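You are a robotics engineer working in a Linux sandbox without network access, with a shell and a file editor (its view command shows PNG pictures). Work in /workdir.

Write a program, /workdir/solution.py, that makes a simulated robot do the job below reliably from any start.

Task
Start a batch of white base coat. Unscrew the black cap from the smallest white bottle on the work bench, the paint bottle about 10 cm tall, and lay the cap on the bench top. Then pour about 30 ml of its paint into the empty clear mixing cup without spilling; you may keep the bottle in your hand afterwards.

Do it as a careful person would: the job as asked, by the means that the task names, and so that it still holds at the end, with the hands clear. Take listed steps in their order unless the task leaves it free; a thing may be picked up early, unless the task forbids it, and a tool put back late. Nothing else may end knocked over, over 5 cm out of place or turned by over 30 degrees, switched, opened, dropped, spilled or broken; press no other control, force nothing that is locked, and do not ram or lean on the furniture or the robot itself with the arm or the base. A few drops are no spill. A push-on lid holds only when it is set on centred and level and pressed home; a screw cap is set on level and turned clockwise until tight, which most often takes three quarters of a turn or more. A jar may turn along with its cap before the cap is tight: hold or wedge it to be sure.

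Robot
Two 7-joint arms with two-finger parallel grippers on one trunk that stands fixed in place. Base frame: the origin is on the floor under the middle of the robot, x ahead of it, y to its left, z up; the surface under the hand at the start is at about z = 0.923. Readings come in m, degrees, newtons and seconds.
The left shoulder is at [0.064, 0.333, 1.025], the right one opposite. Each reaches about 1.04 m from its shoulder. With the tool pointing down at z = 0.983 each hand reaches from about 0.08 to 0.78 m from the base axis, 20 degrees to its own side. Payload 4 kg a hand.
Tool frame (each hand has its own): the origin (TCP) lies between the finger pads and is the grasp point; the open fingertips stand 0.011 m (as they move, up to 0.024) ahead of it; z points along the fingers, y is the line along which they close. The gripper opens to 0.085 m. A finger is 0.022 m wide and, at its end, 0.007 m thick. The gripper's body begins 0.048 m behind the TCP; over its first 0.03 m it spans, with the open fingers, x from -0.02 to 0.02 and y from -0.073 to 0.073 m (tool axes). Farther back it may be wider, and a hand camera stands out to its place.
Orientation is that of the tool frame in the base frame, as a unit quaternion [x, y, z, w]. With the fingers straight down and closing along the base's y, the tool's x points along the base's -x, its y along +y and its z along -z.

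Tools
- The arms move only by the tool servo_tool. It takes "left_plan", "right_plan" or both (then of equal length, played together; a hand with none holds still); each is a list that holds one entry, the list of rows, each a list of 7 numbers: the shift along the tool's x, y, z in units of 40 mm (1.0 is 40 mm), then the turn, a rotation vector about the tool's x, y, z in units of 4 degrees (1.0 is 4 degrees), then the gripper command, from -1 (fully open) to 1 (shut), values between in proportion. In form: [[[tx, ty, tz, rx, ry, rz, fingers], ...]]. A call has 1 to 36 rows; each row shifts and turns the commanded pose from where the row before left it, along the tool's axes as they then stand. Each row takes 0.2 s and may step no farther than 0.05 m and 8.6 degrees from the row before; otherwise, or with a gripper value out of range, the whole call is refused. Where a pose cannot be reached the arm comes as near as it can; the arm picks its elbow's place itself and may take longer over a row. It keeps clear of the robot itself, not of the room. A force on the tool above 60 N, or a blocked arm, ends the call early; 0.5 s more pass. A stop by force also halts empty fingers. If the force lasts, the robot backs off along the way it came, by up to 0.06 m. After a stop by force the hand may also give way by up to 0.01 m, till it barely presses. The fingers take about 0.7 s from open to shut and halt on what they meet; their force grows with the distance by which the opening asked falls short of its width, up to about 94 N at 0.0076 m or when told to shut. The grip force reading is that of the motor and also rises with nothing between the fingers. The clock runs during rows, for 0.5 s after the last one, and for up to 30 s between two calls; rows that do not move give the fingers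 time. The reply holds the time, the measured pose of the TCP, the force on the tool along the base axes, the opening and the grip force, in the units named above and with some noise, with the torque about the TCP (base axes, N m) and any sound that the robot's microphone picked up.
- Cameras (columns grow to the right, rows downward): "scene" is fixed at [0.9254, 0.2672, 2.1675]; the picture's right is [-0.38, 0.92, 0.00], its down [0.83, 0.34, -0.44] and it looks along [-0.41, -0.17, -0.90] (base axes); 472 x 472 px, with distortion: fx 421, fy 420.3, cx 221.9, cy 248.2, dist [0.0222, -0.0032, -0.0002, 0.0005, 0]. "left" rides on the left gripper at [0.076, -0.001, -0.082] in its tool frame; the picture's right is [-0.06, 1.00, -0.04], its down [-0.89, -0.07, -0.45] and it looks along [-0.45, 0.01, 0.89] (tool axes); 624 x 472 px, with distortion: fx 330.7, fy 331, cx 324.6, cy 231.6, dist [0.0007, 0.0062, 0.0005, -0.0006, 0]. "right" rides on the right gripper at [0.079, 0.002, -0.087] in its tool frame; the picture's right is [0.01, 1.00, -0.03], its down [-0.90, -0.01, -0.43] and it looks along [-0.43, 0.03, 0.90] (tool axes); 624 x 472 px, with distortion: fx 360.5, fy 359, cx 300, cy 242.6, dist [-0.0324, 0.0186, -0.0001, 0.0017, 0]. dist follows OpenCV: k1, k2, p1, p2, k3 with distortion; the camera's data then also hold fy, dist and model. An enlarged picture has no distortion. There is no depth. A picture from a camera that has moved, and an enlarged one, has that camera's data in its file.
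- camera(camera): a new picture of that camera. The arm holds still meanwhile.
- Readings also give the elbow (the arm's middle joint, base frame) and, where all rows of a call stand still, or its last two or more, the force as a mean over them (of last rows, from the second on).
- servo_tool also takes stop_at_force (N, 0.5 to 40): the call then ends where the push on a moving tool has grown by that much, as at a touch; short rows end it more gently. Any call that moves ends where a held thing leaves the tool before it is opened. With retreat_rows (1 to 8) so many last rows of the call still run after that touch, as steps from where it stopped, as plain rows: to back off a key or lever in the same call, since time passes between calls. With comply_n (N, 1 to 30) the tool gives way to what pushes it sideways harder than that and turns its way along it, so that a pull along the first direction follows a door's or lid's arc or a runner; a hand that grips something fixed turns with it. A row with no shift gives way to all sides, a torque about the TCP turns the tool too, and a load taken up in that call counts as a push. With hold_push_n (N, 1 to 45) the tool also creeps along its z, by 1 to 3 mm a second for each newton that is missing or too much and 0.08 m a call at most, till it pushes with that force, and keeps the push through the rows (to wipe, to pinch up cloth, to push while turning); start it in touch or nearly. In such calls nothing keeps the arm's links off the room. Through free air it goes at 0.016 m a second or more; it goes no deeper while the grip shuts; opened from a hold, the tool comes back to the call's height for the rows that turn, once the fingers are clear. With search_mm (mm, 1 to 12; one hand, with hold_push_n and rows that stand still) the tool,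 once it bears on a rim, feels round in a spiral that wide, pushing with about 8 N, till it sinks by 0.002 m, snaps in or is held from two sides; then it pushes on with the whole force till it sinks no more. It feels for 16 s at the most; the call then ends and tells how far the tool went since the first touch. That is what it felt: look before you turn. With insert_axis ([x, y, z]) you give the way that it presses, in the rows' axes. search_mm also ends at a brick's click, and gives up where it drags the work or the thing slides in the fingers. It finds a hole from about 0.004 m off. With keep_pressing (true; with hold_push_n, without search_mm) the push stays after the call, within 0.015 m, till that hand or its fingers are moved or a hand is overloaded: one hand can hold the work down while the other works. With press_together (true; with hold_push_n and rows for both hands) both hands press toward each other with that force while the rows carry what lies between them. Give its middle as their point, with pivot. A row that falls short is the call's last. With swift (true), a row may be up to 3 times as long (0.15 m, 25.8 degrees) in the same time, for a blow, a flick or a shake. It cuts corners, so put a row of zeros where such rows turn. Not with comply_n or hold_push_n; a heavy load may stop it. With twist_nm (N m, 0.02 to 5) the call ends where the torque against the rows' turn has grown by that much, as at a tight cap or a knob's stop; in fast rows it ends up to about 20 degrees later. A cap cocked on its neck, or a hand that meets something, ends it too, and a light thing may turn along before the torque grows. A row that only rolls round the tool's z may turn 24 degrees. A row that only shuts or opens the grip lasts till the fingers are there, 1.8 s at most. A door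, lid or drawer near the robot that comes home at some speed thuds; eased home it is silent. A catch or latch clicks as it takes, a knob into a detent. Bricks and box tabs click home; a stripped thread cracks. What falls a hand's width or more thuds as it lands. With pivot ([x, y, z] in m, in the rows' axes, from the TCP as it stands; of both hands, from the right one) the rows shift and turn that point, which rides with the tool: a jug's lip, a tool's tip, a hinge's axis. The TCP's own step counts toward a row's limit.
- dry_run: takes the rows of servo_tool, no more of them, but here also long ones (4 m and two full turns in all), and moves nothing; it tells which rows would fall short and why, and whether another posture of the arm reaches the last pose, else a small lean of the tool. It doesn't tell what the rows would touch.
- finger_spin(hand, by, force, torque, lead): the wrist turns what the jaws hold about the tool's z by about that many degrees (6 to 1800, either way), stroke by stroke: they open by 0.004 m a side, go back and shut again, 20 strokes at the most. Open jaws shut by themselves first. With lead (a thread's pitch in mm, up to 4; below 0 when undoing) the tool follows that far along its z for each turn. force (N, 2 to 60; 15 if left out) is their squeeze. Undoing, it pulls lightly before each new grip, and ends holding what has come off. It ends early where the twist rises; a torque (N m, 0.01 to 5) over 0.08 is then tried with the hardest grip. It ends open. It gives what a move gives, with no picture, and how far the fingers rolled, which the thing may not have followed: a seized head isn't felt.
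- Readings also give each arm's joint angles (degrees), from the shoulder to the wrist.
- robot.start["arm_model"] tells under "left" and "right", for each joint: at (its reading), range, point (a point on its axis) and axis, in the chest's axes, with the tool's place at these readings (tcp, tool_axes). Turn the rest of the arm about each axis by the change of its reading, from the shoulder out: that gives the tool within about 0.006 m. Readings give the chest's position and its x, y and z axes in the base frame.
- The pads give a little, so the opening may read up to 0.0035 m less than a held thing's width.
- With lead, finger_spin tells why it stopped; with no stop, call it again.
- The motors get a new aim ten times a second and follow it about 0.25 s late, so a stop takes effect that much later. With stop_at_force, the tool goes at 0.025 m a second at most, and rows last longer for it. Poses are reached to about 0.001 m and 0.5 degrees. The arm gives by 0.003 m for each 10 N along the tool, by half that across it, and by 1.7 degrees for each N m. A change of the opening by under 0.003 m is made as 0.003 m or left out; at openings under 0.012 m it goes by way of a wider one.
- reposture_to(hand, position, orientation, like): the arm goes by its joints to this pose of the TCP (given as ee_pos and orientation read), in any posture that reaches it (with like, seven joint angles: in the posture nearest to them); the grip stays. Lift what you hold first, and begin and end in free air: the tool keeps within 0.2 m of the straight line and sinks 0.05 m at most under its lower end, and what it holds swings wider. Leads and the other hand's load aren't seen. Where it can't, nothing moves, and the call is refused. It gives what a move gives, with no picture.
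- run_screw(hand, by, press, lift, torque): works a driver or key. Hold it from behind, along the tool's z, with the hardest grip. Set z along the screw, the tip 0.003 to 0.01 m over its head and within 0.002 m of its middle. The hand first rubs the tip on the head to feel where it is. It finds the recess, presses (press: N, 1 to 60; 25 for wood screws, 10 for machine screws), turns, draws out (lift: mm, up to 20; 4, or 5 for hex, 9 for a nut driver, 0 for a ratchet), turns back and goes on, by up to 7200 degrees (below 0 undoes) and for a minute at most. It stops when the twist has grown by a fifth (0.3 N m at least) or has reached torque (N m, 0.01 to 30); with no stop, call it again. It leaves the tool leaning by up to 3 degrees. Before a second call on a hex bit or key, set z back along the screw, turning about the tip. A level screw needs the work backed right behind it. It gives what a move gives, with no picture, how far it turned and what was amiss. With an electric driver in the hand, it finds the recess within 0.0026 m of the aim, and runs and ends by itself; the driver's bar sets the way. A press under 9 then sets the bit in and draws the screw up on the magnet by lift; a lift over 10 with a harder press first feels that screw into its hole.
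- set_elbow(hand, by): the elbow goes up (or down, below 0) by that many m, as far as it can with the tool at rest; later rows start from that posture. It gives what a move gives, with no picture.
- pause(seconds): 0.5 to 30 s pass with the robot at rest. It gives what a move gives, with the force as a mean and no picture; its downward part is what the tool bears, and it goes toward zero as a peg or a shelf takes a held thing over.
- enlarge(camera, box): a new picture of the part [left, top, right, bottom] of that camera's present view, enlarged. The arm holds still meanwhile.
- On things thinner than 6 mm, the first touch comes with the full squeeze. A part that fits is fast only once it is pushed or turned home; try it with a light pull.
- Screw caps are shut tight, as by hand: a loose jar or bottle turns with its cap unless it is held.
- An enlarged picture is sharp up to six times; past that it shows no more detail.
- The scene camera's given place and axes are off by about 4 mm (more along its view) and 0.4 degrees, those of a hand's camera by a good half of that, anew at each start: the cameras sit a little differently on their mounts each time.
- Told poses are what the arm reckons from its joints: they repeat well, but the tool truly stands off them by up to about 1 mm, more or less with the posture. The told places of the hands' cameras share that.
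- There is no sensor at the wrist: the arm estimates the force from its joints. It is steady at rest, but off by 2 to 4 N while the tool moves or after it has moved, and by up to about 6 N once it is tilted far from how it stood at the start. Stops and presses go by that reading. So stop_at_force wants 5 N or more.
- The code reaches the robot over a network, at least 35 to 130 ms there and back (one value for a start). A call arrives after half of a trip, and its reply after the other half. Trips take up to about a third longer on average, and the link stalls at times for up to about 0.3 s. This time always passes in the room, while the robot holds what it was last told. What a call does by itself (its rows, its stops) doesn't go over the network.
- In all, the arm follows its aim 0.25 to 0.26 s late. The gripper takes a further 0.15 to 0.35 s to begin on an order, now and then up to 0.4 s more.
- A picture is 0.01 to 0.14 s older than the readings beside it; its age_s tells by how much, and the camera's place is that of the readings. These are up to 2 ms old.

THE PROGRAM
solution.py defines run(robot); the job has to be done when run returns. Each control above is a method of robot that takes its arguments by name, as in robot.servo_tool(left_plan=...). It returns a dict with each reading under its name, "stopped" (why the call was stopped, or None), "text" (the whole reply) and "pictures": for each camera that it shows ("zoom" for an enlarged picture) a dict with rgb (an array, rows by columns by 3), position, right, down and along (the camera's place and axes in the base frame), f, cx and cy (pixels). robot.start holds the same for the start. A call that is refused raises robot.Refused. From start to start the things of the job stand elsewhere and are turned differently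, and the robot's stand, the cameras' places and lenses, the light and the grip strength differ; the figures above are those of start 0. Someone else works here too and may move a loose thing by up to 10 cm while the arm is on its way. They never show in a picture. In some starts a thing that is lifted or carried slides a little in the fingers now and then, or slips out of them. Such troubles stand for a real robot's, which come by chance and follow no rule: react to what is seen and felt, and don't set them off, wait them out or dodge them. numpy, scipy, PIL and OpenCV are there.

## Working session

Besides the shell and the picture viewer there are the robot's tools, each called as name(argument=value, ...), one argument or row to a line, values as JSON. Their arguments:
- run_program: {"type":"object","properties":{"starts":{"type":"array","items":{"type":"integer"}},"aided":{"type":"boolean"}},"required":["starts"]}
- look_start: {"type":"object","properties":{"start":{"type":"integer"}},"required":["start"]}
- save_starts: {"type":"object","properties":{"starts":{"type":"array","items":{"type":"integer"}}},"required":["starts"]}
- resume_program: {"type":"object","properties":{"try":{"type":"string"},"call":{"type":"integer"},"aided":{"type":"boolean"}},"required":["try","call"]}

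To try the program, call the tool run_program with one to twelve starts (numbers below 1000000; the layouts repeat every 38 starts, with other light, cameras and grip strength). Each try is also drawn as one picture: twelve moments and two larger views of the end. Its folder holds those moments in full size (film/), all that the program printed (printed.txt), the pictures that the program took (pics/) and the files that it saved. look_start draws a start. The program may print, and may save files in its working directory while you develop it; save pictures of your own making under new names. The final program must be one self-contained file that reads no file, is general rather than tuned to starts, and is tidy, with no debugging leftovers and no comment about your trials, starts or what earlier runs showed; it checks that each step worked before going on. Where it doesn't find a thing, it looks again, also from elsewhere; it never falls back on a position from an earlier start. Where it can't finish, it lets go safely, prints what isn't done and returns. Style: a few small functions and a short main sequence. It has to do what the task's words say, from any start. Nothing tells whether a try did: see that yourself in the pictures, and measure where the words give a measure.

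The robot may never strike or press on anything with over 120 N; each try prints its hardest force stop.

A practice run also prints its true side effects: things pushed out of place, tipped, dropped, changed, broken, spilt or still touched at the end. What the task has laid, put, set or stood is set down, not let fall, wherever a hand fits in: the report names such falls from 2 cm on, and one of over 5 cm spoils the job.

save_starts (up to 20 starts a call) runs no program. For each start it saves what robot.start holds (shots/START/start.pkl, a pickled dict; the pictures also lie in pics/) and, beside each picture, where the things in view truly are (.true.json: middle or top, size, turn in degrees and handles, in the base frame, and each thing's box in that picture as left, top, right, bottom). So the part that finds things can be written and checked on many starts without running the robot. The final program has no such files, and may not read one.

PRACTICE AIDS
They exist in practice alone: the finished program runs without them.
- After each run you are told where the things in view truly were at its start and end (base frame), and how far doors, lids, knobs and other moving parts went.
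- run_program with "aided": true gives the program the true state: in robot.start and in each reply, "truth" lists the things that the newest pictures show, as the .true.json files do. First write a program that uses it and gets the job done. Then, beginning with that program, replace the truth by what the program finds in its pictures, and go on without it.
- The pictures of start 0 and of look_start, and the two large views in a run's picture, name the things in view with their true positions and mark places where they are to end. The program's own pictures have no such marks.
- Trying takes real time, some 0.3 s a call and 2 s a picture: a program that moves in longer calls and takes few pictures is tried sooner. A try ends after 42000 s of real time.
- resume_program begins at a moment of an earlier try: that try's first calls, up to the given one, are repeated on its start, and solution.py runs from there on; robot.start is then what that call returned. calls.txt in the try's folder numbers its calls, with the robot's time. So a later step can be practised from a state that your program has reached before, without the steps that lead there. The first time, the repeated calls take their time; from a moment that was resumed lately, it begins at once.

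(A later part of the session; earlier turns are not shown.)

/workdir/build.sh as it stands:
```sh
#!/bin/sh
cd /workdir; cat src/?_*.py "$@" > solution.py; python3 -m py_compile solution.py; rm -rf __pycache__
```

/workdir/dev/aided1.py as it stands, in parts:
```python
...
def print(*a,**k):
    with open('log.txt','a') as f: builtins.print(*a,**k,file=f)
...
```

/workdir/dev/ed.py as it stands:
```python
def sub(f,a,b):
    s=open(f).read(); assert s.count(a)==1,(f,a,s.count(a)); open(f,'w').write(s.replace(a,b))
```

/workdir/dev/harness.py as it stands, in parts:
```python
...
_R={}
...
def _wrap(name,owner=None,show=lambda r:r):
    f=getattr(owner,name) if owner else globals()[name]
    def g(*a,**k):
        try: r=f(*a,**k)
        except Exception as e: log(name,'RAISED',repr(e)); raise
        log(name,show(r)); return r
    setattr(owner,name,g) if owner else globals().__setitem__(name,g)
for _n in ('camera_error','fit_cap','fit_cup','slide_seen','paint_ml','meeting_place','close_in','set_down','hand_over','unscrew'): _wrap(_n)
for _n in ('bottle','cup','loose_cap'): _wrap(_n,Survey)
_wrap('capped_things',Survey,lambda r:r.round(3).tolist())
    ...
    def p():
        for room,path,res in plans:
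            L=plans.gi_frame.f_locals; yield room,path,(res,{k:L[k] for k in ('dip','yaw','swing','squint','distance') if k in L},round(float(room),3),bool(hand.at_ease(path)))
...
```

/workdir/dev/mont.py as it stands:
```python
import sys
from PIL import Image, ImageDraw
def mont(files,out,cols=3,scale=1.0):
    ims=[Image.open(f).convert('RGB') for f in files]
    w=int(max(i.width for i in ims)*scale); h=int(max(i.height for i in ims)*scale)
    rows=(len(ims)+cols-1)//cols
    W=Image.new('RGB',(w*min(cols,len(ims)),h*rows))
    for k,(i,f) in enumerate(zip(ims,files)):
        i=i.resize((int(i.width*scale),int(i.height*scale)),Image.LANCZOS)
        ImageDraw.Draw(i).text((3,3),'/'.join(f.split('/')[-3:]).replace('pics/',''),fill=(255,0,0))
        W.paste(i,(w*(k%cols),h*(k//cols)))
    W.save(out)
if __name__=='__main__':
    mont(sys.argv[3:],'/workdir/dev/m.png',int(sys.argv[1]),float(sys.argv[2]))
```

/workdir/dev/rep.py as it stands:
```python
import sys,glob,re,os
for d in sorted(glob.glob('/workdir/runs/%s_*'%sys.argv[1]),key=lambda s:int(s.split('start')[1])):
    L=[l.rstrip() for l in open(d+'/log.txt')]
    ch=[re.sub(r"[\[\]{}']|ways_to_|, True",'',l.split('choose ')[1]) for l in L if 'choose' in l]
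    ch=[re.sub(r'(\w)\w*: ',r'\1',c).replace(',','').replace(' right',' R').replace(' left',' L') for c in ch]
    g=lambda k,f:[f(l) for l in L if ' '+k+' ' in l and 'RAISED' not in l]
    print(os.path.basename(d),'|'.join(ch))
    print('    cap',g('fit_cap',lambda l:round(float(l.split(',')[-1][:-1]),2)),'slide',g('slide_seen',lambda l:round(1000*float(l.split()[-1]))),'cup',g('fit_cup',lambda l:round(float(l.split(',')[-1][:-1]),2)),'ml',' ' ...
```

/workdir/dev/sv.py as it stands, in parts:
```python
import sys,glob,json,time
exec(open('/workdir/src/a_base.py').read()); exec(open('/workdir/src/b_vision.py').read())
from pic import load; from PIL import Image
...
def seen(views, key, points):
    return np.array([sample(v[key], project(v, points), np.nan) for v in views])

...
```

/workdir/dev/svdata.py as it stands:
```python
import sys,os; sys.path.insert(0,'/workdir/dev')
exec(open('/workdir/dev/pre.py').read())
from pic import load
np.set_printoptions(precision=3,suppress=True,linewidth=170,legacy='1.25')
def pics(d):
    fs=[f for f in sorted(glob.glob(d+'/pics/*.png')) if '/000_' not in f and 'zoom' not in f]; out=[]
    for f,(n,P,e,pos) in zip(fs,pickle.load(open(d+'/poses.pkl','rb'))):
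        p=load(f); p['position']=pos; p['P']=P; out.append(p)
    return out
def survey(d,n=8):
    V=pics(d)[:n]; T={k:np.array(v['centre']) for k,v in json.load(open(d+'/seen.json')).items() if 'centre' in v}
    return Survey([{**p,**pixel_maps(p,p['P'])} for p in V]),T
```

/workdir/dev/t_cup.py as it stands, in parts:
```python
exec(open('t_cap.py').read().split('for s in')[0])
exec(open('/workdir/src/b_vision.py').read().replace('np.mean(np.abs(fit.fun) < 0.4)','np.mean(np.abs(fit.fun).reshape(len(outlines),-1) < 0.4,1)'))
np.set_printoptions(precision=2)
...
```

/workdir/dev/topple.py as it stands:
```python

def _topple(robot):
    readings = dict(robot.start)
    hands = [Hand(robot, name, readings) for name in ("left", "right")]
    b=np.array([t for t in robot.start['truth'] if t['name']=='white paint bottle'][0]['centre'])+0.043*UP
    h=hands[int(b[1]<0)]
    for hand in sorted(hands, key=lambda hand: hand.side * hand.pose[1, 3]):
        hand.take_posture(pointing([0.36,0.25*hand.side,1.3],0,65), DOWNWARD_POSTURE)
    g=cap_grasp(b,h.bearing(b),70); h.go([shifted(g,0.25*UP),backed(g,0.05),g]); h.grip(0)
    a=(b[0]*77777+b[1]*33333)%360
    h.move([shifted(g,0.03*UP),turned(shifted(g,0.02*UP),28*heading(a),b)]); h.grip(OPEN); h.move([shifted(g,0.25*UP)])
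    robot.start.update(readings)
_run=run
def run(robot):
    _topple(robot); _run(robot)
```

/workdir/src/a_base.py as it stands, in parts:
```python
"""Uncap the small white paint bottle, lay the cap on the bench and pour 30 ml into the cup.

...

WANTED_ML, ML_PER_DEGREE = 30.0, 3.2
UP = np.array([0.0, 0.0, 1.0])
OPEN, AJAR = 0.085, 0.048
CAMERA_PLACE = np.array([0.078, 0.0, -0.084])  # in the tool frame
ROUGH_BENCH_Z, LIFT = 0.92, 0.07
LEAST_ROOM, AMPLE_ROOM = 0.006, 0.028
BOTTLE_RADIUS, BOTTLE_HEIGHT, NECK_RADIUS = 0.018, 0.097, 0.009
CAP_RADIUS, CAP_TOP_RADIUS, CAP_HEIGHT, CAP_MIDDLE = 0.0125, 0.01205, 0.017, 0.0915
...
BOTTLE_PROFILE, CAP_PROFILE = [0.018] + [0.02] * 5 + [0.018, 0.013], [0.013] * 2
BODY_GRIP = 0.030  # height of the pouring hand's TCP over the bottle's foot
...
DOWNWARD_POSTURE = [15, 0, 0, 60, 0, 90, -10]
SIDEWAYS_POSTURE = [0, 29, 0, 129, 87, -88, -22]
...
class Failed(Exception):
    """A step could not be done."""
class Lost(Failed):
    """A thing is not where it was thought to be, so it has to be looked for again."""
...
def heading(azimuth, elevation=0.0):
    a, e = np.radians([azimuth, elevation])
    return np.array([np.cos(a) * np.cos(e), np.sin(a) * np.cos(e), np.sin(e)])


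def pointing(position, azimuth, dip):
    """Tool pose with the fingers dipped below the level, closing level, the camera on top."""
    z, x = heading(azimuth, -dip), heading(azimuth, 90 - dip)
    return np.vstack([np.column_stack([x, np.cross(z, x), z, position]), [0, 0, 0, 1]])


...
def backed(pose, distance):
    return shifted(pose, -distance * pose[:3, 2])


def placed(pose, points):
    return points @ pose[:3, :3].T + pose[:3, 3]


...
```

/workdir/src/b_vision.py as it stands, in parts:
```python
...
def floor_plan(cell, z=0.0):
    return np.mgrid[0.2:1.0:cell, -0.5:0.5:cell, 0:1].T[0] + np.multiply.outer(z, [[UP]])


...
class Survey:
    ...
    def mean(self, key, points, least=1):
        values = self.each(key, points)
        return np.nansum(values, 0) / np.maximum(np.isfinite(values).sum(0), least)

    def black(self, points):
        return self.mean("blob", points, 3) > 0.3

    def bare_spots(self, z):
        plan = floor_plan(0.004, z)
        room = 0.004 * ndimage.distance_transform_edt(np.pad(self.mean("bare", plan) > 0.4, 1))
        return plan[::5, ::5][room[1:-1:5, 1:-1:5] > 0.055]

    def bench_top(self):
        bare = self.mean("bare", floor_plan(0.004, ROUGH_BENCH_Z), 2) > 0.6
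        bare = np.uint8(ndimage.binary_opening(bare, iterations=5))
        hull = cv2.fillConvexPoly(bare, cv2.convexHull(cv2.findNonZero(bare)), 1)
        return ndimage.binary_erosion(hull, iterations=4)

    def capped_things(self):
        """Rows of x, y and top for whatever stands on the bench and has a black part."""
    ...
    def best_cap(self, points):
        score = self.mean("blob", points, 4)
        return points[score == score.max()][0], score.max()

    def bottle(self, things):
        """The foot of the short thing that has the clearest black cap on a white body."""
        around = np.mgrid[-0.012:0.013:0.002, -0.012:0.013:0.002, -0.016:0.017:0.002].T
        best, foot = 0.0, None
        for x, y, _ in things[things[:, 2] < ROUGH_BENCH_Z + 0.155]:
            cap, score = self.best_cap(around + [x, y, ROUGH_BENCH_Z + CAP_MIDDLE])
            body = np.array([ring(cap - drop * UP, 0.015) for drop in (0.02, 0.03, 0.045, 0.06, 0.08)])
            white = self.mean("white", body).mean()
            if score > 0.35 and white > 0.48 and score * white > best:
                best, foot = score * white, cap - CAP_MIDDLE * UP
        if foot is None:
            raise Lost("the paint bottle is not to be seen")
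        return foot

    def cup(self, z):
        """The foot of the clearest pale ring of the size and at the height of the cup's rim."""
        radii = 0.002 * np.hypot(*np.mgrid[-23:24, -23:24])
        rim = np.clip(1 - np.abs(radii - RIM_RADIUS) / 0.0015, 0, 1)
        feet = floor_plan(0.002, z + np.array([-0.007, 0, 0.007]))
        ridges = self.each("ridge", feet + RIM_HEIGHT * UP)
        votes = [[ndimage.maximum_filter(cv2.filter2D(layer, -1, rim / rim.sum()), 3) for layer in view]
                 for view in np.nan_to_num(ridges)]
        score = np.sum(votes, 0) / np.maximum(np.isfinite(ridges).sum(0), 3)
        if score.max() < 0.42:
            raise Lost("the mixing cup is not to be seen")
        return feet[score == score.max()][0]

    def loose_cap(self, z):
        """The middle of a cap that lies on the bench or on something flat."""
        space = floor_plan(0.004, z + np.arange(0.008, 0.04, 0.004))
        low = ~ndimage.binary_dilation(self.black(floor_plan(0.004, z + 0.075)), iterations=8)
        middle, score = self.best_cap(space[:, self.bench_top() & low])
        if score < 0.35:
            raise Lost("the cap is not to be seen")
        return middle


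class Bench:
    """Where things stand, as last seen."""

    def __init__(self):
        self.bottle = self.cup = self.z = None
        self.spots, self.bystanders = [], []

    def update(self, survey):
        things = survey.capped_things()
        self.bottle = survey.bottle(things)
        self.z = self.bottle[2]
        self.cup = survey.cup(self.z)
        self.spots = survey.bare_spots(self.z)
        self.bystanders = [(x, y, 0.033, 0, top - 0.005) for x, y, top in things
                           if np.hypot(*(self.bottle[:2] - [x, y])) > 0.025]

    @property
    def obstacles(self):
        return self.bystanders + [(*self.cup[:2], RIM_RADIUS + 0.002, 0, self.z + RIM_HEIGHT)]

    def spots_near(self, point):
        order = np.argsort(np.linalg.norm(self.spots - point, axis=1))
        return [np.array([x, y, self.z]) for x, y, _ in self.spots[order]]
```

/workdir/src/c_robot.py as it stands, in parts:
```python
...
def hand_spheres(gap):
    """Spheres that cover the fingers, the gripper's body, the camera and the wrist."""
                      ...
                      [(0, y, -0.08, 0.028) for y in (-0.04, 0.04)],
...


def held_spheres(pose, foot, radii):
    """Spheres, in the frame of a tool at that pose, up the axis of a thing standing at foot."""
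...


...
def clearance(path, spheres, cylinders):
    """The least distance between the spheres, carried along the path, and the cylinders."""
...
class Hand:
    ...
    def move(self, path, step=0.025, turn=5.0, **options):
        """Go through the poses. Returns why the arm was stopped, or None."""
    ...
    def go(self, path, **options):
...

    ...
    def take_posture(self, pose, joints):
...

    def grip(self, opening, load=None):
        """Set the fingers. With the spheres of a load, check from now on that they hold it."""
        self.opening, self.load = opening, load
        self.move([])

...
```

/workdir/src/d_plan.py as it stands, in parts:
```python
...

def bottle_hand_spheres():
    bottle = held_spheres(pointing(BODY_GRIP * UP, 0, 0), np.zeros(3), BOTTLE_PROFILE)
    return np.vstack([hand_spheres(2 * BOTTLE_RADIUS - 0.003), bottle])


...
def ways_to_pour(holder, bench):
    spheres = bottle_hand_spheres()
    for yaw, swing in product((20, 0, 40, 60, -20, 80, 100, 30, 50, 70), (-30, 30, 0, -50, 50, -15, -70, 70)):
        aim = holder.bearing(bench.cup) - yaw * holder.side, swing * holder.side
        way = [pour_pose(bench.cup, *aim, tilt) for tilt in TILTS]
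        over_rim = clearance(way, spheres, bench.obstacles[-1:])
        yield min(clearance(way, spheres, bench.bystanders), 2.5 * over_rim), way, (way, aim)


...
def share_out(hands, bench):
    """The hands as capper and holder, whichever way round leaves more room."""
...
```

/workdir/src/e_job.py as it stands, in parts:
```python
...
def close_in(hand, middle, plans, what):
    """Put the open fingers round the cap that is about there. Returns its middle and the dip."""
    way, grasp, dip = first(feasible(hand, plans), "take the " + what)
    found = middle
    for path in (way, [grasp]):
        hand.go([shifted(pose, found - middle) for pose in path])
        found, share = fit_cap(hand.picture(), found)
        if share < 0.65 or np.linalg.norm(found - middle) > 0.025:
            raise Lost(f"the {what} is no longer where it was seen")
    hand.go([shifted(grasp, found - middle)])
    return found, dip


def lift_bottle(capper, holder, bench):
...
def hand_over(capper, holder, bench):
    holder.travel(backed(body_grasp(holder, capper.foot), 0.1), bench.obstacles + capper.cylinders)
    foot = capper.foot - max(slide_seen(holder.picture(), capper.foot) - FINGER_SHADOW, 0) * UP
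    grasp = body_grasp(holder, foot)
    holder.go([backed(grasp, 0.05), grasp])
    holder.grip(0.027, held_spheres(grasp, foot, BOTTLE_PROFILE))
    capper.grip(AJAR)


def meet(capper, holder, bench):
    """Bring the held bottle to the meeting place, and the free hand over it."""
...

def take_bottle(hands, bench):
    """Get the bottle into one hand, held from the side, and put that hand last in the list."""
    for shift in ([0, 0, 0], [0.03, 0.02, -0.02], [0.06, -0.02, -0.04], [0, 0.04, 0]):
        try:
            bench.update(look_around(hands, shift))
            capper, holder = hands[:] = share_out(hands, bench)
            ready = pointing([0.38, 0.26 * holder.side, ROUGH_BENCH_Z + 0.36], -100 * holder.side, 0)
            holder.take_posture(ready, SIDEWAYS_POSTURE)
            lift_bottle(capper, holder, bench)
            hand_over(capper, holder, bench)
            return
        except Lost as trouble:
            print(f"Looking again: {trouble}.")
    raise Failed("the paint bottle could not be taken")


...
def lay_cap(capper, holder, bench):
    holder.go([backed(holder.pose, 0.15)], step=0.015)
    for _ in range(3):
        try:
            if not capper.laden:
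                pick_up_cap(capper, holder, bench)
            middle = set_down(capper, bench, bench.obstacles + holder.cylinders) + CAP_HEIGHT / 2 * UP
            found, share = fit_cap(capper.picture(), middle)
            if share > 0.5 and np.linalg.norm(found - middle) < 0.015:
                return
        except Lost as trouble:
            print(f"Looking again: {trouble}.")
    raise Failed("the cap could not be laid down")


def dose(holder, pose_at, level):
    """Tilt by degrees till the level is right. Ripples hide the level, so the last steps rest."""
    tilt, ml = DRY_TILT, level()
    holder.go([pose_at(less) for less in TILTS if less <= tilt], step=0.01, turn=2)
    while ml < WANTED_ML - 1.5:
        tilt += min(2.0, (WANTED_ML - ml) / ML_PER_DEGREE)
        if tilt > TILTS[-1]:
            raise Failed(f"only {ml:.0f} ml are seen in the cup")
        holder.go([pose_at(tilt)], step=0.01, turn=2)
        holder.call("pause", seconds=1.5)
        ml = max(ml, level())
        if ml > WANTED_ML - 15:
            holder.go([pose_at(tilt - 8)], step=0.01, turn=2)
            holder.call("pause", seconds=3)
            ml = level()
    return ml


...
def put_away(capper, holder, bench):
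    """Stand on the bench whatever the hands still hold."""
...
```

View /workdir/dev/m.png

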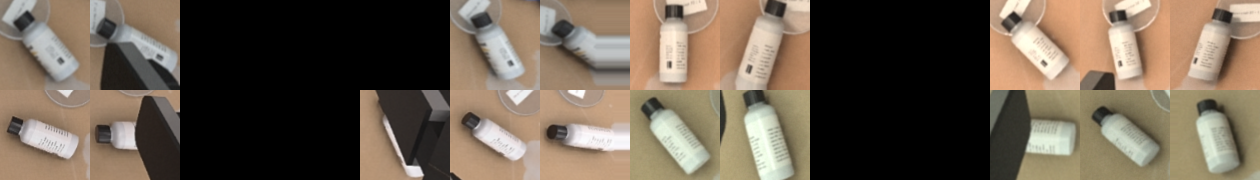

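```bash
cd /workdir && python3 - <<'E'
exec(open('dev/ed.py').read())
f='src/b_vision.py'
s=open(f).read()
a=s.index('    def loose_cap(self, z):'); b=s.index('    @property\n    def obstacles')
s=s[:a]+'''    def open_ground(self, z):
        """The part of the floor plan that is bench top with nothing capped standing near."""
        standing = self.black(floor_plan(0.004, z + 0.075))
        return self.bench_top() & ~ndimage.binary_dilation(standing, iterations=8)

    def loose_cap(self, z):
        """The middle of a cap that lies on the bench or on something flat."""
        space = floor_plan(0.004, z + np.arange(0.008, 0.04, 0.004))
        middle, score = self.best_cap(space[:, self.open_ground(z)])
        if score < 0.35:
            raise Lost("the cap is not to be seen")
        return middle

    def fallen_bottle(self, z):
        """The foot of the bottle that lies on its side, and the azimuth from there to its cap."""
        plan = floor_plan(0.004, z + BOTTLE_RADIUS)
        caps = plan[self.open_ground(z) & self.black(plan)]
        body = np.mgrid[0.002:0.075:0.012, -0.018:0.019:0.006, 0:1].reshape(3, -1).T
        best, found = 0.25, None
        for azimuth in range(0, 360, 3):
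            feet = caps - CAP_MIDDLE * heading(azimuth)
            bodies = feet[:, None] + placed(pointing(0 * UP, azimuth, 90), body)
            whiteness = (1 + self.mean("white", bodies, 4) - self.mean("bare", bodies)).mean(-1) / 2
            score = self.mean("blob", caps, 4) * whiteness
            if score.max(initial=0) > best:
                best, found = score.max(), (feet[score.argmax()], azimuth)
        if found is None:
            raise Lost("the paint bottle is not to be seen")
        return found


class Bench:
    """Where things stand, as last seen."""

    def __init__(self):
        self.bottle = self.fallen_towards = self.cup = None
        self.z, self.spots, self.bystanders = ROUGH_BENCH_Z, [], []

    def update(self, survey):
        things = survey.capped_things()
        try:
            self.bottle, self.fallen_towards = survey.bottle(things), None
            self.z = self.bottle[2]
            things = things[np.hypot(*(things - self.bottle).T[:2]) > 0.025]
        except Lost:
            if self.bottle is None:
                raise
            self.bottle, self.fallen_towards = survey.fallen_bottle(self.z)
        self.cup = survey.cup(self.z)
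        self.spots = survey.bare_spots(self.z)
        self.bystanders = [(x, y, 0.033, 0, top - 0.005) for x, y, top in things]

'''+s[b:]
open(f,'w').write(s)
f='src/d_plan.py'
sub(f,'''def bottle_hand_spheres():
    bottle = held_spheres(pointing(BODY_GRIP * UP, 0, 0), np.zeros(3), BOTTLE_PROFILE)
    return np.vstack([hand_spheres(2 * BOTTLE_RADIUS - 0.003), bottle])
''','''def bottle_spheres(ahead=0.0):
    """Spheres of the bottle in the holder's frame, with its axis so far ahead of the TCP."""
    return held_spheres(pointing([-ahead, 0, BODY_GRIP], 0, 0), np.zeros(3), BOTTLE_PROFILE)
''')
sub(f,'spheres = bottle_hand_spheres()','spheres = np.vstack([hand_spheres(2 * BOTTLE_RADIUS - 0.003), bottle_spheres()])')
f='src/e_job.py'
sub(f,'''def take_bottle(''','''def lift_fallen_bottle(holder, bench):
    tip_room = 0.007
    grasp = pointing(bench.bottle + BODY_GRIP * heading(bench.fallen_towards) + tip_room * UP,
                     bench.fallen_towards, 90)
    way = [backed(grasp, 0.2), grasp]
    if clearance(way, holder.spheres, bench.obstacles) < LEAST_ROOM:
        raise Failed("there is no clear way to the fallen bottle")
    holder.take_posture(way[0], DOWNWARD_POSTURE)
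    holder.go([backed(grasp, 0.03)])
    holder.move([grasp], step=0.004, stop_at_force=8)
    holder.grip(BODY_SQUEEZE, bottle_spheres(tip_room))
    holder.go(way[:1], step=0.015)


def take_bottle(''')
sub(f,'''            capper, holder = hands[:] = share_out(hands, bench)
            ready = pointing([0.38, 0.26 * holder.side, ROUGH_BENCH_Z + 0.36], -100 * holder.side, 0)
            holder.take_posture(ready, SIDEWAYS_POSTURE)
            lift_bottle(capper, holder, bench)
            hand_over(capper, holder, bench)
            return
''','''            if bench.fallen_towards is None:
                capper, holder = hands[:] = share_out(hands, bench)
                holder.turn_sideways()
                lift_bottle(capper, holder, bench)
                hand_over(capper, holder, bench)
            else:
                capper, holder = hands[:] = sorted(hands, key=lambda hand: hand.side * bench.bottle[1])
                lift_fallen_bottle(holder, bench)
                holder.turn_sideways()
                meet(capper, holder, bench)
            return
''')
sub(f,'holder.grip(0.027,','holder.grip(BODY_SQUEEZE,')
sub('src/a_base.py','OPEN, AJAR = 0.085, 0.048','OPEN, AJAR, BODY_SQUEEZE = 0.085, 0.048, 0.027  # openings of the fingers')
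sub('src/c_robot.py','''    def grip(self''','''    def turn_sideways(self):
        ready = pointing([0.38, 0.26 * self.side, ROUGH_BENCH_Z + 0.36], -100 * self.side, 0)
        self.take_posture(ready, SIDEWAYS_POSTURE)

    def grip(self''')
sub('dev/harness.py',"'cup','loose_cap')","'cup','loose_cap','fallen_bottle')")
E
cd dev; cat > t_fall.py <<'E'
from svdata import *
from multiprocessing import Pool
src=open('/workdir/src/b_vision.py').read(); a=src.index('    def fallen_bottle'); b=src.index('class Bench')
import textwrap; exec(textwrap.dedent(src[a:b]).replace('0.25, None','0.0, None').replace('return found','return found,best'))
def one(d):
    S,T=survey(d,14); z=T['mixing cup'][2]-0.041; t=time.time()
    try: (f,a),b=fallen_bottle(S,z)
    except Lost: return d[-7:]+' none'
    return '%s %s az %d score %.2f true %s t %.1f'%(d[-7:],f+0.0485*heading(a),a,b,T['white paint bottle'],time.time()-t)
with Pool(4) as p: print('\n'.join(p.map(one,sorted(glob.glob('/workdir/runs/015*'))+sorted(glob.glob('/workdir/runs/014*'))[::2])))
E
python3 t_fall.py
```

```text
start81 [ 0.444 -0.115  0.931] az 21 score 0.55 true [ 0.444 -0.117  0.934] t 0.9
start82 [ 0.439 -0.039  0.937] az 54 score 0.56 true [ 0.439 -0.042  0.936] t 1.0
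start83 none
start89 [0.919 0.403 0.929] az 18 score 0.27 true [ 0.742 -0.102  0.959] t 0.5
start13 none
start49 none
start53 none
start55 none
start57 [0.535 0.05  0.938] az 78 score 0.15 true [ 0.587 -0.16   0.968] t 0.4
start78 none
```

```bash
cd /workdir && sed -i 's/best, found = 0.25, None/best, found = 0.32, None/' src/b_vision.py && sed -i 's/28\*heading/40*heading/' dev/topple.py && cat > dev/fault1.py <<'E'

_upd=Bench.update
def _u(self,s):
    _upd(self,s); self.cup=self.cup+[0.0,0.06,0]
Bench.update=_u
_dose=dose
def dose(holder,pose_at,level):
    ml=_dose(holder,pose_at,level); raise Failed(f'test {ml:.0f}')
for _n in ('put_away','meet','hand_back'): _wrap(_n)
E
./build.sh dev/harness.py dev/fault1.py dev/topple.py
```

```text
(no output)
```

run_program(
  starts=[81,82,79],
  aided=true,
)

```text
start 81: the program ran to its end; ended at 214 s after 145 calls; force stops 0; side effects: white paint tipped; white paint/cap was dropped, not set down; picture: runs/016_start81/film.png
truly, at the start (base frame, m): white paint bottle middle [0.406, -0.134, 0.961], turned -167.0 degrees; work bench top top [0.546, 0.148, 0.913], turned -90.0 degrees; mixing cup middle [0.689, 0.113, 0.954], turned 3.0 degrees; bottle cap middle [0.523, 0.16, 1.072], turned -118.0 degrees; bottle cap middle [0.406, -0.134, 1.005], turned -167.0 degrees; gloss clear bottle middle [0.523, 0.16, 0.996], turned -118.0 degrees; bottle cap middle [0.522, 0.373, 1.109], turned -101.0 degrees; paper slip middle [0.503, -0.112, 0.916], its own corners [[0.476, -0.101, 0.915], [0.509, -0.141, 0.915], [0.53, -0.123, 0.915], [0.497, -0.083, 0.915]], 100% lying open; cup lid middle [0.503, -0.112, 0.916], turned -90.0 degrees; nitrile glove middle [0.536, -0.269, 0.923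]; reducer bottle middle [0.522, 0.373, 1.014], turned -101.0 degrees; bottle cap middle [0.584, 0.421, 1.005], turned -156.0 degrees
truly, at the end (base frame, m): white paint bottle middle [0.432, -0.124, 0.93], turned 108.0 degrees; work bench top top [0.546, 0.148, 0.913], turned -90.0 degrees; mixing cup middle [0.689, 0.113, 0.954], turned 3.0 degrees; bottle cap middle [0.522, 0.373, 1.109], turned -101.0 degrees; bottle cap middle [0.584, 0.421, 1.005], turned -156.0 degrees; reducer bottle middle [0.522, 0.373, 1.014], turned -101.0 degrees; stir stick middle [0.599, -0.554, 0.97], turned -93.0 degrees; sketch pad middle [0.519, -0.552, 0.961], turned -83.0 degrees; candy paint bottle middle [0.584, 0.421, 0.961], turned -156.0 degrees; tracing pad middle [0.511, -0.541, 0.95], turned -81.0 degrees; wrapped panel pack middle [0.509, -0.54, 0.93], turned -84.0 degrees; bottle cap middle [0.523, 0.16, 1.072], turned -118.0 degrees; sanding pad middle [0.497, 0.514, 0.915], turned -26.0 degrees; nitrile glove middle [0.536, -0.269, 0.923]
Looking again: the paint bottle is not to be seen.
Looking again: the paint bottle is not to be seen.
Looking again: the paint bottle is not to be seen.
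Looking again: the paint bottle is not to be seen.
Not done: unscrew the cap, lay the cap on the bench, pour the paint; the paint bottle could not be taken.

start 82: the program ran to its end; ended at 204 s after 145 calls; force stops 0; side effects: white paint tipped; picture: runs/016_start82/film.png
truly, at the start (base frame, m): white paint bottle middle [0.412, -0.071, 0.967], turned 129.0 degrees; work bench top top [0.566, 0.147, 0.919], turned -91.0 degrees; mixing cup middle [0.359, 0.098, 0.96], turned -101.0 degrees; bottle cap middle [0.412, -0.071, 1.011], turned 129.0 degrees; bottle cap middle [0.535, 0.163, 1.078], turned -90.0 degrees; gloss clear bottle middle [0.535, 0.163, 1.002], turned -90.0 degrees; bottle cap middle [0.529, 0.371, 1.115], turned -29.0 degrees; paper slip middle [0.517, -0.112, 0.922], its own corners [[0.49, -0.1, 0.921], [0.522, -0.141, 0.921], [0.544, -0.123, 0.921], [0.511, -0.083, 0.921]], 100% lying open; cup lid middle [0.517, -0.112, 0.922], turned -91.0 degrees; nitrile glove middle [0.546, -0.269, 0.93]; reducer bottle middle [0.529, 0.371, 1.02], turned -29.0 degrees
truly, at the end (base frame, m): white paint bottle middle [0.436, -0.052, 0.936], turned 144.0 degrees; work bench top top [0.566, 0.147, 0.919], turned -91.0 degrees; mixing cup middle [0.359, 0.098, 0.96], turned -101.0 degrees; bottle cap middle [0.529, 0.371, 1.115], turned -29.0 degrees; bottle cap middle [0.62, 0.432, 1.011], turned -68.0 degrees; reducer bottle middle [0.529, 0.371, 1.02], turned -29.0 degrees; sketch pad middle [0.521, -0.557, 0.967], turned -86.0 degrees; stir stick middle [0.604, -0.564, 0.975], turned -96.0 degrees; tracing pad middle [0.514, -0.551, 0.956], turned -85.0 degrees; candy paint bottle middle [0.62, 0.432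, 0.967], turned -68.0 degrees; wrapped panel pack middle [0.513, -0.54, 0.936], turned -85.0 degrees; bottle cap middle [0.535, 0.163, 1.078], turned -90.0 degrees; sanding pad middle [0.562, 0.535, 0.921], turned -11.0 degrees; nitrile glove middle [0.546, -0.269, 0.93]
truly, parts that move: right glasses arm turns from 84 (shut) to 0 (open) degrees: 0 at the start, 0 to 0 on the way, 0 at the end
Looking again: the paint bottle is not to be seen.
Looking again: the paint bottle is not to be seen.
Looking again: the paint bottle is not to be seen.
Looking again: the paint bottle is not to be seen.
Not done: unscrew the cap, lay the cap on the bench, pour the paint; the paint bottle could not be taken.

start 79: the program ran to its end; ended at 205 s after 145 calls; force stops 0; side effects: white paint tipped; picture: runs/016_start79/film.png
truly, at the start (base frame, m): white paint bottle middle [0.405, 0.021, 0.966], turned 15.0 degrees; work bench top top [0.552, 0.131, 0.917], turned -89.0 degrees; mixing cup middle [0.396, 0.212, 0.959], turned -10.0 degrees; bottle cap middle [0.405, 0.021, 1.009], turned 15.0 degrees; bottle cap middle [0.52, 0.141, 1.076], turned -31.0 degrees; bottle cap middle [0.514, 0.361, 1.113], turned -123.0 degrees; gloss clear bottle middle [0.52, 0.141, 1.0], turned -31.0 degrees; reducer bottle middle [0.514, 0.361, 1.019], turned -123.0 degrees; paper slip middle [0.514, -0.129, 0.92], its own corners [[0.486, -0.119, 0.92], [0.52, -0.158, 0.92], [0.541, -0.139, 0.92], [0.507, -0.1, 0.92]], 100% lying open; cup lid middle [0.514, -0.129, 0.921], turned -89.0 degrees; nitrile glove middle [0.55, -0.285, 0.928]; bottle cap middle [0.588, 0.403, 1.009], turned -60.0 degrees; candy paint bottle middle [0.588, 0.403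, 0.966], turned -60.0 degrees
truly, at the end (base frame, m): white paint bottle middle [0.417, 0.051, 0.934], turned -23.0 degrees; work bench top top [0.552, 0.131, 0.917], turned -89.0 degrees; mixing cup middle [0.396, 0.212, 0.959], turned -10.0 degrees; bottle cap middle [0.514, 0.361, 1.113], turned -123.0 degrees; bottle cap middle [0.588, 0.403, 1.009], turned -60.0 degrees; reducer bottle middle [0.514, 0.361, 1.019], turned -123.0 degrees; sketch pad middle [0.536, -0.574, 0.962], turned -84.0 degrees; stir stick middle [0.616, -0.578, 0.971], turned -93.0 degrees; candy paint bottle middle [0.588, 0.403, 0.966], turned -60.0 degrees; tracing pad middle [0.529, -0.565, 0.952], turned -82.0 degrees; wrapped panel pack middle [0.528, -0.557, 0.933], turned -83.0 degrees; sanding pad middle [0.547, 0.507, 0.919], turned -69.0 degrees; bottle cap middle [0.52, 0.141, 1.076], turned -31.0 degrees; nitrile glove middle [0.55, -0.285, 0.928]
truly, parts that move: right glasses arm turns from 84 (shut) to 0 (open) degrees: 0 at the start, 0 to 0 on the way, 0 at the end
Looking again: the paint bottle is not to be seen.
Looking again: the paint bottle is not to be seen.
Looking again: the paint bottle is not to be seen.
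Looking again: the paint bottle is not to be seen.
Not done: unscrew the cap, lay the cap on the bench, pour the paint; the paint bottle could not be taken.
```

```bash
cd /workdir && cat >> dev/topple.py <<'E'
_bi=Bench.__init__
def _i(self):
    _bi(self); self.bottle=np.zeros(3); self.z=_R['z']
Bench.__init__=_i
E
sed -i "s/^    h=hands\[int/    _R['z']=b[2]-0.0915\n&/; s/40\*heading/33*heading/" dev/topple.py; ./build.sh dev/harness.py dev/fault1.py dev/topple.py
```

```text
(no output)
```

run_program(
  starts=[81,82,79],
  aided=true,
)

```text
start 81: the program ran to its end; ended at 120 s after 63 calls; force stops 0; side effects: none; picture: runs/017_start81/film.png
truly, at the start (base frame, m): white paint bottle middle [0.406, -0.134, 0.961], turned -167.0 degrees; work bench top top [0.546, 0.148, 0.913], turned -90.0 degrees; mixing cup middle [0.689, 0.113, 0.954], turned 3.0 degrees; bottle cap middle [0.523, 0.16, 1.072], turned -118.0 degrees; bottle cap middle [0.406, -0.134, 1.005], turned -167.0 degrees; gloss clear bottle middle [0.523, 0.16, 0.996], turned -118.0 degrees; bottle cap middle [0.522, 0.373, 1.109], turned -101.0 degrees; paper slip middle [0.503, -0.112, 0.916], its own corners [[0.476, -0.101, 0.915], [0.509, -0.141, 0.915], [0.53, -0.123, 0.915], [0.497, -0.083, 0.915]], 100% lying open; cup lid middle [0.503, -0.112, 0.916], turned -90.0 degrees; nitrile glove middle [0.536, -0.269, 0.923]; reducer bottle middle [0.522, 0.373, 1.014], turned -101.0 degrees; bottle cap middle [0.584, 0.421, 1.005], turned -156.0 degrees
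truly, at the end (base frame, m): white paint bottle middle [0.4, -0.04, 0.961], turned -175.0 degrees; work bench top top [0.546, 0.148, 0.913], turned -90.0 degrees; mixing cup middle [0.689, 0.113, 0.954], turned 3.0 degrees; bottle cap middle [0.4, -0.04, 1.005], turned -175.0 degrees; nitrile glove middle [0.536, -0.269, 0.923]; cup lid middle [0.524, -0.097, 0.916], turned -76.0 degrees; paper slip middle [0.53, -0.099, 0.916], its own corners [[0.5, -0.099, 0.915], [0.545, -0.124, 0.915], [0.559, -0.1, 0.915], [0.514, -0.074, 0.915]], 100% lying open; bottle cap middle [0.523, 0.16, 1.072], turned -118.0 degrees; gloss clear bottle middle [0.523, 0.16, 0.996], turned -118.0 degrees; nitrile glove middle [0.73, -0.251, 0.924]; tracing pad middle [0.511, -0.541, 0.95], turned -81.0 degrees; sketch pad middle [0.519, -0.552, 0.961], turned -83.0 degrees; wrapped panel pack middle [0.509, -0.54, 0.93], turned -84.0 degrees; stir stick middle [0.599, -0.554, 0.97], turned -93.0 degrees; bottle cap middle [0.522, 0.373, 1.109], turned -101.0 degrees
Not done: unscrew the cap, lay the cap on the bench, pour the paint; it found no way there; nothing moved.

start 82: the program ran to its end; ended at 119 s after 63 calls; force stops 0; side effects: none; picture: runs/017_start82/film.png
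truly, at the start (base frame, m): white paint bottle middle [0.412, -0.071, 0.967], turned 129.0 degrees; work bench top top [0.566, 0.147, 0.919], turned -91.0 degrees; mixing cup middle [0.359, 0.098, 0.96], turned -101.0 degrees; bottle cap middle [0.412, -0.071, 1.011], turned 129.0 degrees; bottle cap middle [0.535, 0.163, 1.078], turned -90.0 degrees; gloss clear bottle middle [0.535, 0.163, 1.002], turned -90.0 degrees; bottle cap middle [0.529, 0.371, 1.115], turned -29.0 degrees; paper slip middle [0.517, -0.112, 0.922], its own corners [[0.49, -0.1, 0.921], [0.522, -0.141, 0.921], [0.544, -0.123, 0.921], [0.511, -0.083, 0.921]], 100% lying open; cup lid middle [0.517, -0.112, 0.922], turned -91.0 degrees; nitrile glove middle [0.546, -0.269, 0.93]; reducer bottle middle [0.529, 0.371, 1.02], turned -29.0 degrees
truly, at the end (base frame, m): white paint bottle middle [0.359, 0.0, 0.967], turned 114.0 degrees; work bench top top [0.566, 0.147, 0.919], turned -91.0 degrees; mixing cup middle [0.359, 0.098, 0.96], turned -101.0 degrees; bottle cap middle [0.359, 0.0, 1.011], turned 114.0 degrees; paper slip middle [0.517, -0.112, 0.922], its own corners [[0.49, -0.1, 0.921], [0.522, -0.141, 0.921], [0.544, -0.123, 0.921], [0.511, -0.083, 0.921]], 100% lying open; cup lid middle [0.517, -0.112, 0.922], turned -91.0 degrees; nitrile glove middle [0.546, -0.269, 0.93]; bottle cap middle [0.535, 0.163, 1.078], turned -90.0 degrees; gloss clear bottle middle [0.535, 0.163, 1.002], turned -90.0 degrees; nitrile glove middle [0.741, -0.257, 0.93]; bottle cap middle [0.529, 0.371, 1.115], turned -29.0 degrees; tracing pad middle [0.514, -0.551, 0.956], turned -85.0 degrees; sketch pad middle [0.521, -0.557, 0.967], turned -86.0 degrees; wrapped panel pack middle [0.513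, -0.54, 0.936], turned -85.0 degrees
Not done: unscrew the cap, lay the cap on the bench, pour the paint; it found no way there; nothing moved.

start 79: the program ran to its end; ended at 321 s after 172 calls; force stops 0; side effects: none; picture: runs/017_start79/film.png
truly, at the start (base frame, m): white paint bottle middle [0.405, 0.021, 0.966], turned 15.0 degrees; work bench top top [0.552, 0.131, 0.917], turned -89.0 degrees; mixing cup middle [0.396, 0.212, 0.959], turned -10.0 degrees; bottle cap middle [0.405, 0.021, 1.009], turned 15.0 degrees; bottle cap middle [0.52, 0.141, 1.076], turned -31.0 degrees; bottle cap middle [0.514, 0.361, 1.113], turned -123.0 degrees; gloss clear bottle middle [0.52, 0.141, 1.0], turned -31.0 degrees; reducer bottle middle [0.514, 0.361, 1.019], turned -123.0 degrees; paper slip middle [0.514, -0.129, 0.92], its own corners [[0.486, -0.119, 0.92], [0.52, -0.158, 0.92], [0.541, -0.139, 0.92], [0.507, -0.1, 0.92]], 100% lying open; cup lid middle [0.514, -0.129, 0.921], turned -89.0 degrees; nitrile glove middle [0.55, -0.285, 0.928]; bottle cap middle [0.588, 0.403, 1.009], turned -60.0 degrees; candy paint bottle middle [0.588, 0.403, 0.966], turned -60.0 degrees
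truly, at the end (base frame, m): white paint bottle middle [0.38, 0.083, 0.966], turned -38.0 degrees; work bench top top [0.552, 0.131, 0.917], turned -89.0 degrees; mixing cup middle [0.396, 0.212, 0.959], turned -10.0 degrees; bottle cap middle [0.52, 0.141, 1.076], turned -31.0 degrees; gloss clear bottle middle [0.52, 0.141, 1.0], turned -31.0 degrees; bottle cap middle [0.514, 0.361, 1.113], turned -123.0 degrees; bottle cap middle [0.36, 0.059, 0.926], turned -174.0 degrees; reducer bottle middle [0.514, 0.361, 1.019], turned -123.0 degrees; bottle cap middle [0.588, 0.403, 1.009], turned -60.0 degrees; candy paint bottle middle [0.588, 0.403, 0.966], turned -60.0 degrees; cotton swab middle [0.704, 0.231, 0.919], turned 4.0 degrees; sanding pad middle [0.547, 0.507, 0.919], turned -69.0 degrees; paper slip middle [0.514, -0.129, 0.92], its own corners [[0.486, -0.119, 0.92], [0.52, -0.158, 0.92], [0.541, -0.139, 0.92], [0.507, -0.1, 0.92]], 100% lying open; cup lid middle [0.514, -0.129, 0.921], turned -89.0 degrees
Looking again: the cup is no longer where it was seen.
Not done: pour the paint; test 33.
```

```bash
cd /workdir && python3 dev/rep.py 017 | cut -c1-260; for s in 81 82; do grep -v truth runs/017_start$s/log.txt | grep -A8 fallen_b | cut -c1-150; done; grep -v truth runs/017_start79/log.txt | grep -A8 fallen_b | cut -c1-150;  grep -v truth runs/017_start79/log.txt | grep -B3 paint_ml | tail -22 | cut -c1-75
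```

```text
017_start79 take R d75 y0 0.088|set_down R y20 0.04|pour L y40 s0 0.029|watch R y40 s0 d0.31 0.031|pour L y40 s30 0.03|watch R y40 s0 d0.31 0.064|set_down R y20 0.047
    cap [1.0, 1.0, 0.97] slide [7, -1] cup [0.27, 0.73] ml 0 0 0 0 0 0 0 7 10 17 20 24 25 32 33 
017_start81 set_down L y-30 0.065
    cap [] slide [] cup [] ml  ["68.7 bottle RAISED Lost('the paint bottle is not to be seen')"]
017_start82 set_down L y-30 0.062
    cap [] slide [] cup [] ml  ["66.5 bottle RAISED Lost('the paint bottle is not to be seen')"]
68.7 fallen_bottle (array([ 0.4016, -0.1183,  0.9305]), 9)
68.7 cup [0.688  0.114  0.9125]
78.2     reposture_to right [ 0.4316 -0.1133  1.1373] tilt 90.1 gap 0.0851 [ 28  16  -4  71   1  93 -22] elbow 1.4288 
80.2     servo_tool right [ 0.4312 -0.1138  0.9672] tilt 89.8 gap 0.0851 [ 27  21  -4  96   2  63 -23] elbow 1.418 
82.5     servo_tool right [ 0.4313 -0.1134  0.9377] tilt 89.8 gap 0.0851 [ 27  23  -4  99   2  58 -23] elbow 1.4129 
84.3     servo_tool right [ 0.431  -0.1135  0.9381] tilt 90.2 gap 0.0344 [ 27  23  -4  99   2  59 -23] elbow 1.4119 
87.7     servo_tool right [ 0.4316 -0.114   1.1369] tilt 90.1 gap 0.0344 [ 27  16  -4  71   1  93 -22] elbow 1.4291 
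88.8     servo_tool left [0.5304 0.4406 1.3201] tilt 51.8 gap 0.0851 [ 97 -27  87  57  10  88  31] elbow 1.403 
89.8     servo_tool left [0.5304 0.4405 1.3201] tilt 51.8 gap 0.0851 [ 97 -27  87  57  10  88  31] elbow 1.403 
66.5 fallen_bottle (array([ 0.4072, -0.0814,  0.9365]), 69)
66.5 cup [0.358  0.102  0.9185]
77.5     reposture_to right [ 0.4183 -0.054   1.1433] tilt 90.0 gap 0.085 [ 19  22 -31  64  11  96  22] elbow 1.4159 
79.4     servo_tool right [ 0.4171 -0.0523  0.973 ] tilt 89.9 gap 0.085 [ 18  26 -29  90  13  67  20] elbow 1.4029 
81.6     servo_tool right [ 0.4182 -0.0533  0.9435] tilt 89.8 gap 0.085 [ 17  28 -30  94  16  62  17] elbow 1.397 
84.1     servo_tool right [ 0.4182 -0.0534  0.944 ] tilt 89.8 gap 0.0351 [ 17  28 -30  94  16  62  17] elbow 1.3971 
87.4     servo_tool right [ 0.4185 -0.0535  1.1436] tilt 90.3 gap 0.0351 [ 19  23 -32  64  12  97  22] elbow 1.414 
88.4     servo_tool left [0.5299 0.4395 1.3197] tilt 52.0 gap 0.085 [ 98 -27  87  57  10  88  31] elbow 1.403 
89.4     servo_tool left [0.5299 0.4395 1.3197] tilt 52.0 gap 0.085 [ 98 -27  87  57  10  88  31] elbow 1.403 
236.5     servo_tool left [0.3388 0.2452 1.0327] tilt 75.9 gap 0.0326 [ -72
238.5 paint_ml 0.0
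239.6     servo_tool left [0.3385 0.2461 1.0332] tilt 77.9 gap 0.0326 [ -70
241.7 paint_ml 0.0
242.8     servo_tool left [0.338  0.2457 1.0328] tilt 80.0 gap 0.0326 [ -68
244.8 paint_ml 0.0
245.7     servo_tool left [0.3383 0.246  1.0325] tilt 82.0 gap 0.0326 [ -64
247.8 paint_ml 6.758616154842986
248.8     servo_tool left [0.3374 0.2458 1.0331] tilt 84.4 gap 0.0326 [ -59
250.9 paint_ml 10.461594785244138
251.8     servo_tool left [0.3393 0.2461 1.0324] tilt 85.7 gap 0.0326 [ -55
253.8 paint_ml 17.093177320601452
255.3     servo_tool left [0.3382 0.2456 1.0324] tilt 78.4 gap 0.0326 [ -64
258.9 paint_ml 20.29572476023517
260.5     servo_tool left [0.3383 0.2459 1.0331] tilt 87.9 gap 0.0326 [ -52
262.6 paint_ml 24.416718313211405
264.1     servo_tool left [0.3377 0.2458 1.0326] tilt 80.3 gap 0.0326 [ -61
267.7 paint_ml 25.004192098854453
269.4     servo_tool left [0.3396 0.2459 1.0321] tilt 89.3 gap 0.0326 [ -49
271.4 paint_ml 32.01420622613677
272.9     servo_tool left [0.3378 0.2457 1.0325] tilt 81.8 gap 0.0326 [ -57
276.4 paint_ml 32.76206014916746
```

```bash
cd /workdir && python3 - <<'E'
exec(open('dev/ed.py').read())
f='src/e_job.py'
sub(f,'''                hand_over(capper, holder, bench)
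            else:
                capper, holder = hands[:] = sorted(hands, key=lambda hand: hand.side * bench.bottle[1])
                lift_fallen_bottle(holder, bench)
                holder.turn_sideways()
                meet(capper, holder, bench)
            return
''','''                hand_over(capper, holder, bench)
                return
            capper, holder = hands[:] = sorted(hands, key=lambda hand: hand.side * bench.bottle[1])
            lift_fallen_bottle(holder, bench)
            put_away(capper, holder, bench)
''')
sub(f,'[0.06, -0.02, -0.04], [0, 0.04, 0]):','[0, 0.04, 0], [0.06, -0.02, -0.04], [0, 0, -0.02]):')
sub(f,'''< 0.015:
                return
''','''< 0.015:
                bench.bystanders.append((*found[:2], CAP_RADIUS, 0, bench.z + CAP_HEIGHT))
                return
''')
sub(f,'WANTED_ML - 1.5','WANTED_ML - 1')
sub('src/a_base.py','30.0, 3.2','30.0, 4.5')
E
cd dev; python3 t_ml.py 017_start79; python3 mont.py 4 0.5 $(ls ../runs/017_start79/pics/*zoom.png | tail -4)
```

```text
017_start79 64/0(1,10) 64/0(1,11) 64/0(1,11) 49/0(1,11) 51/0(3,10) 40/0(4,10) 18/0(2,10) 4/10(12,11) 8/13(11,12) 15/20(12,13) 19/22(11,14) 22/27(10,14) 24/27(11,14) 30/34(10,14) 32/34(11,14)
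```

View /workdir/dev/m.png

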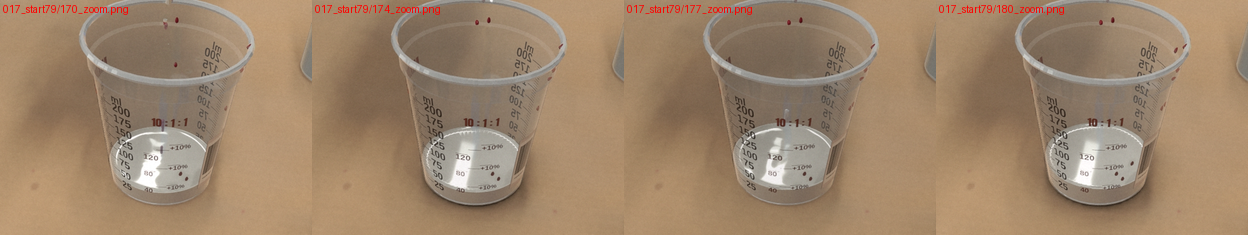

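```bash
cd /workdir && ./build.sh dev/harness.py
```

```text
(no output)
```

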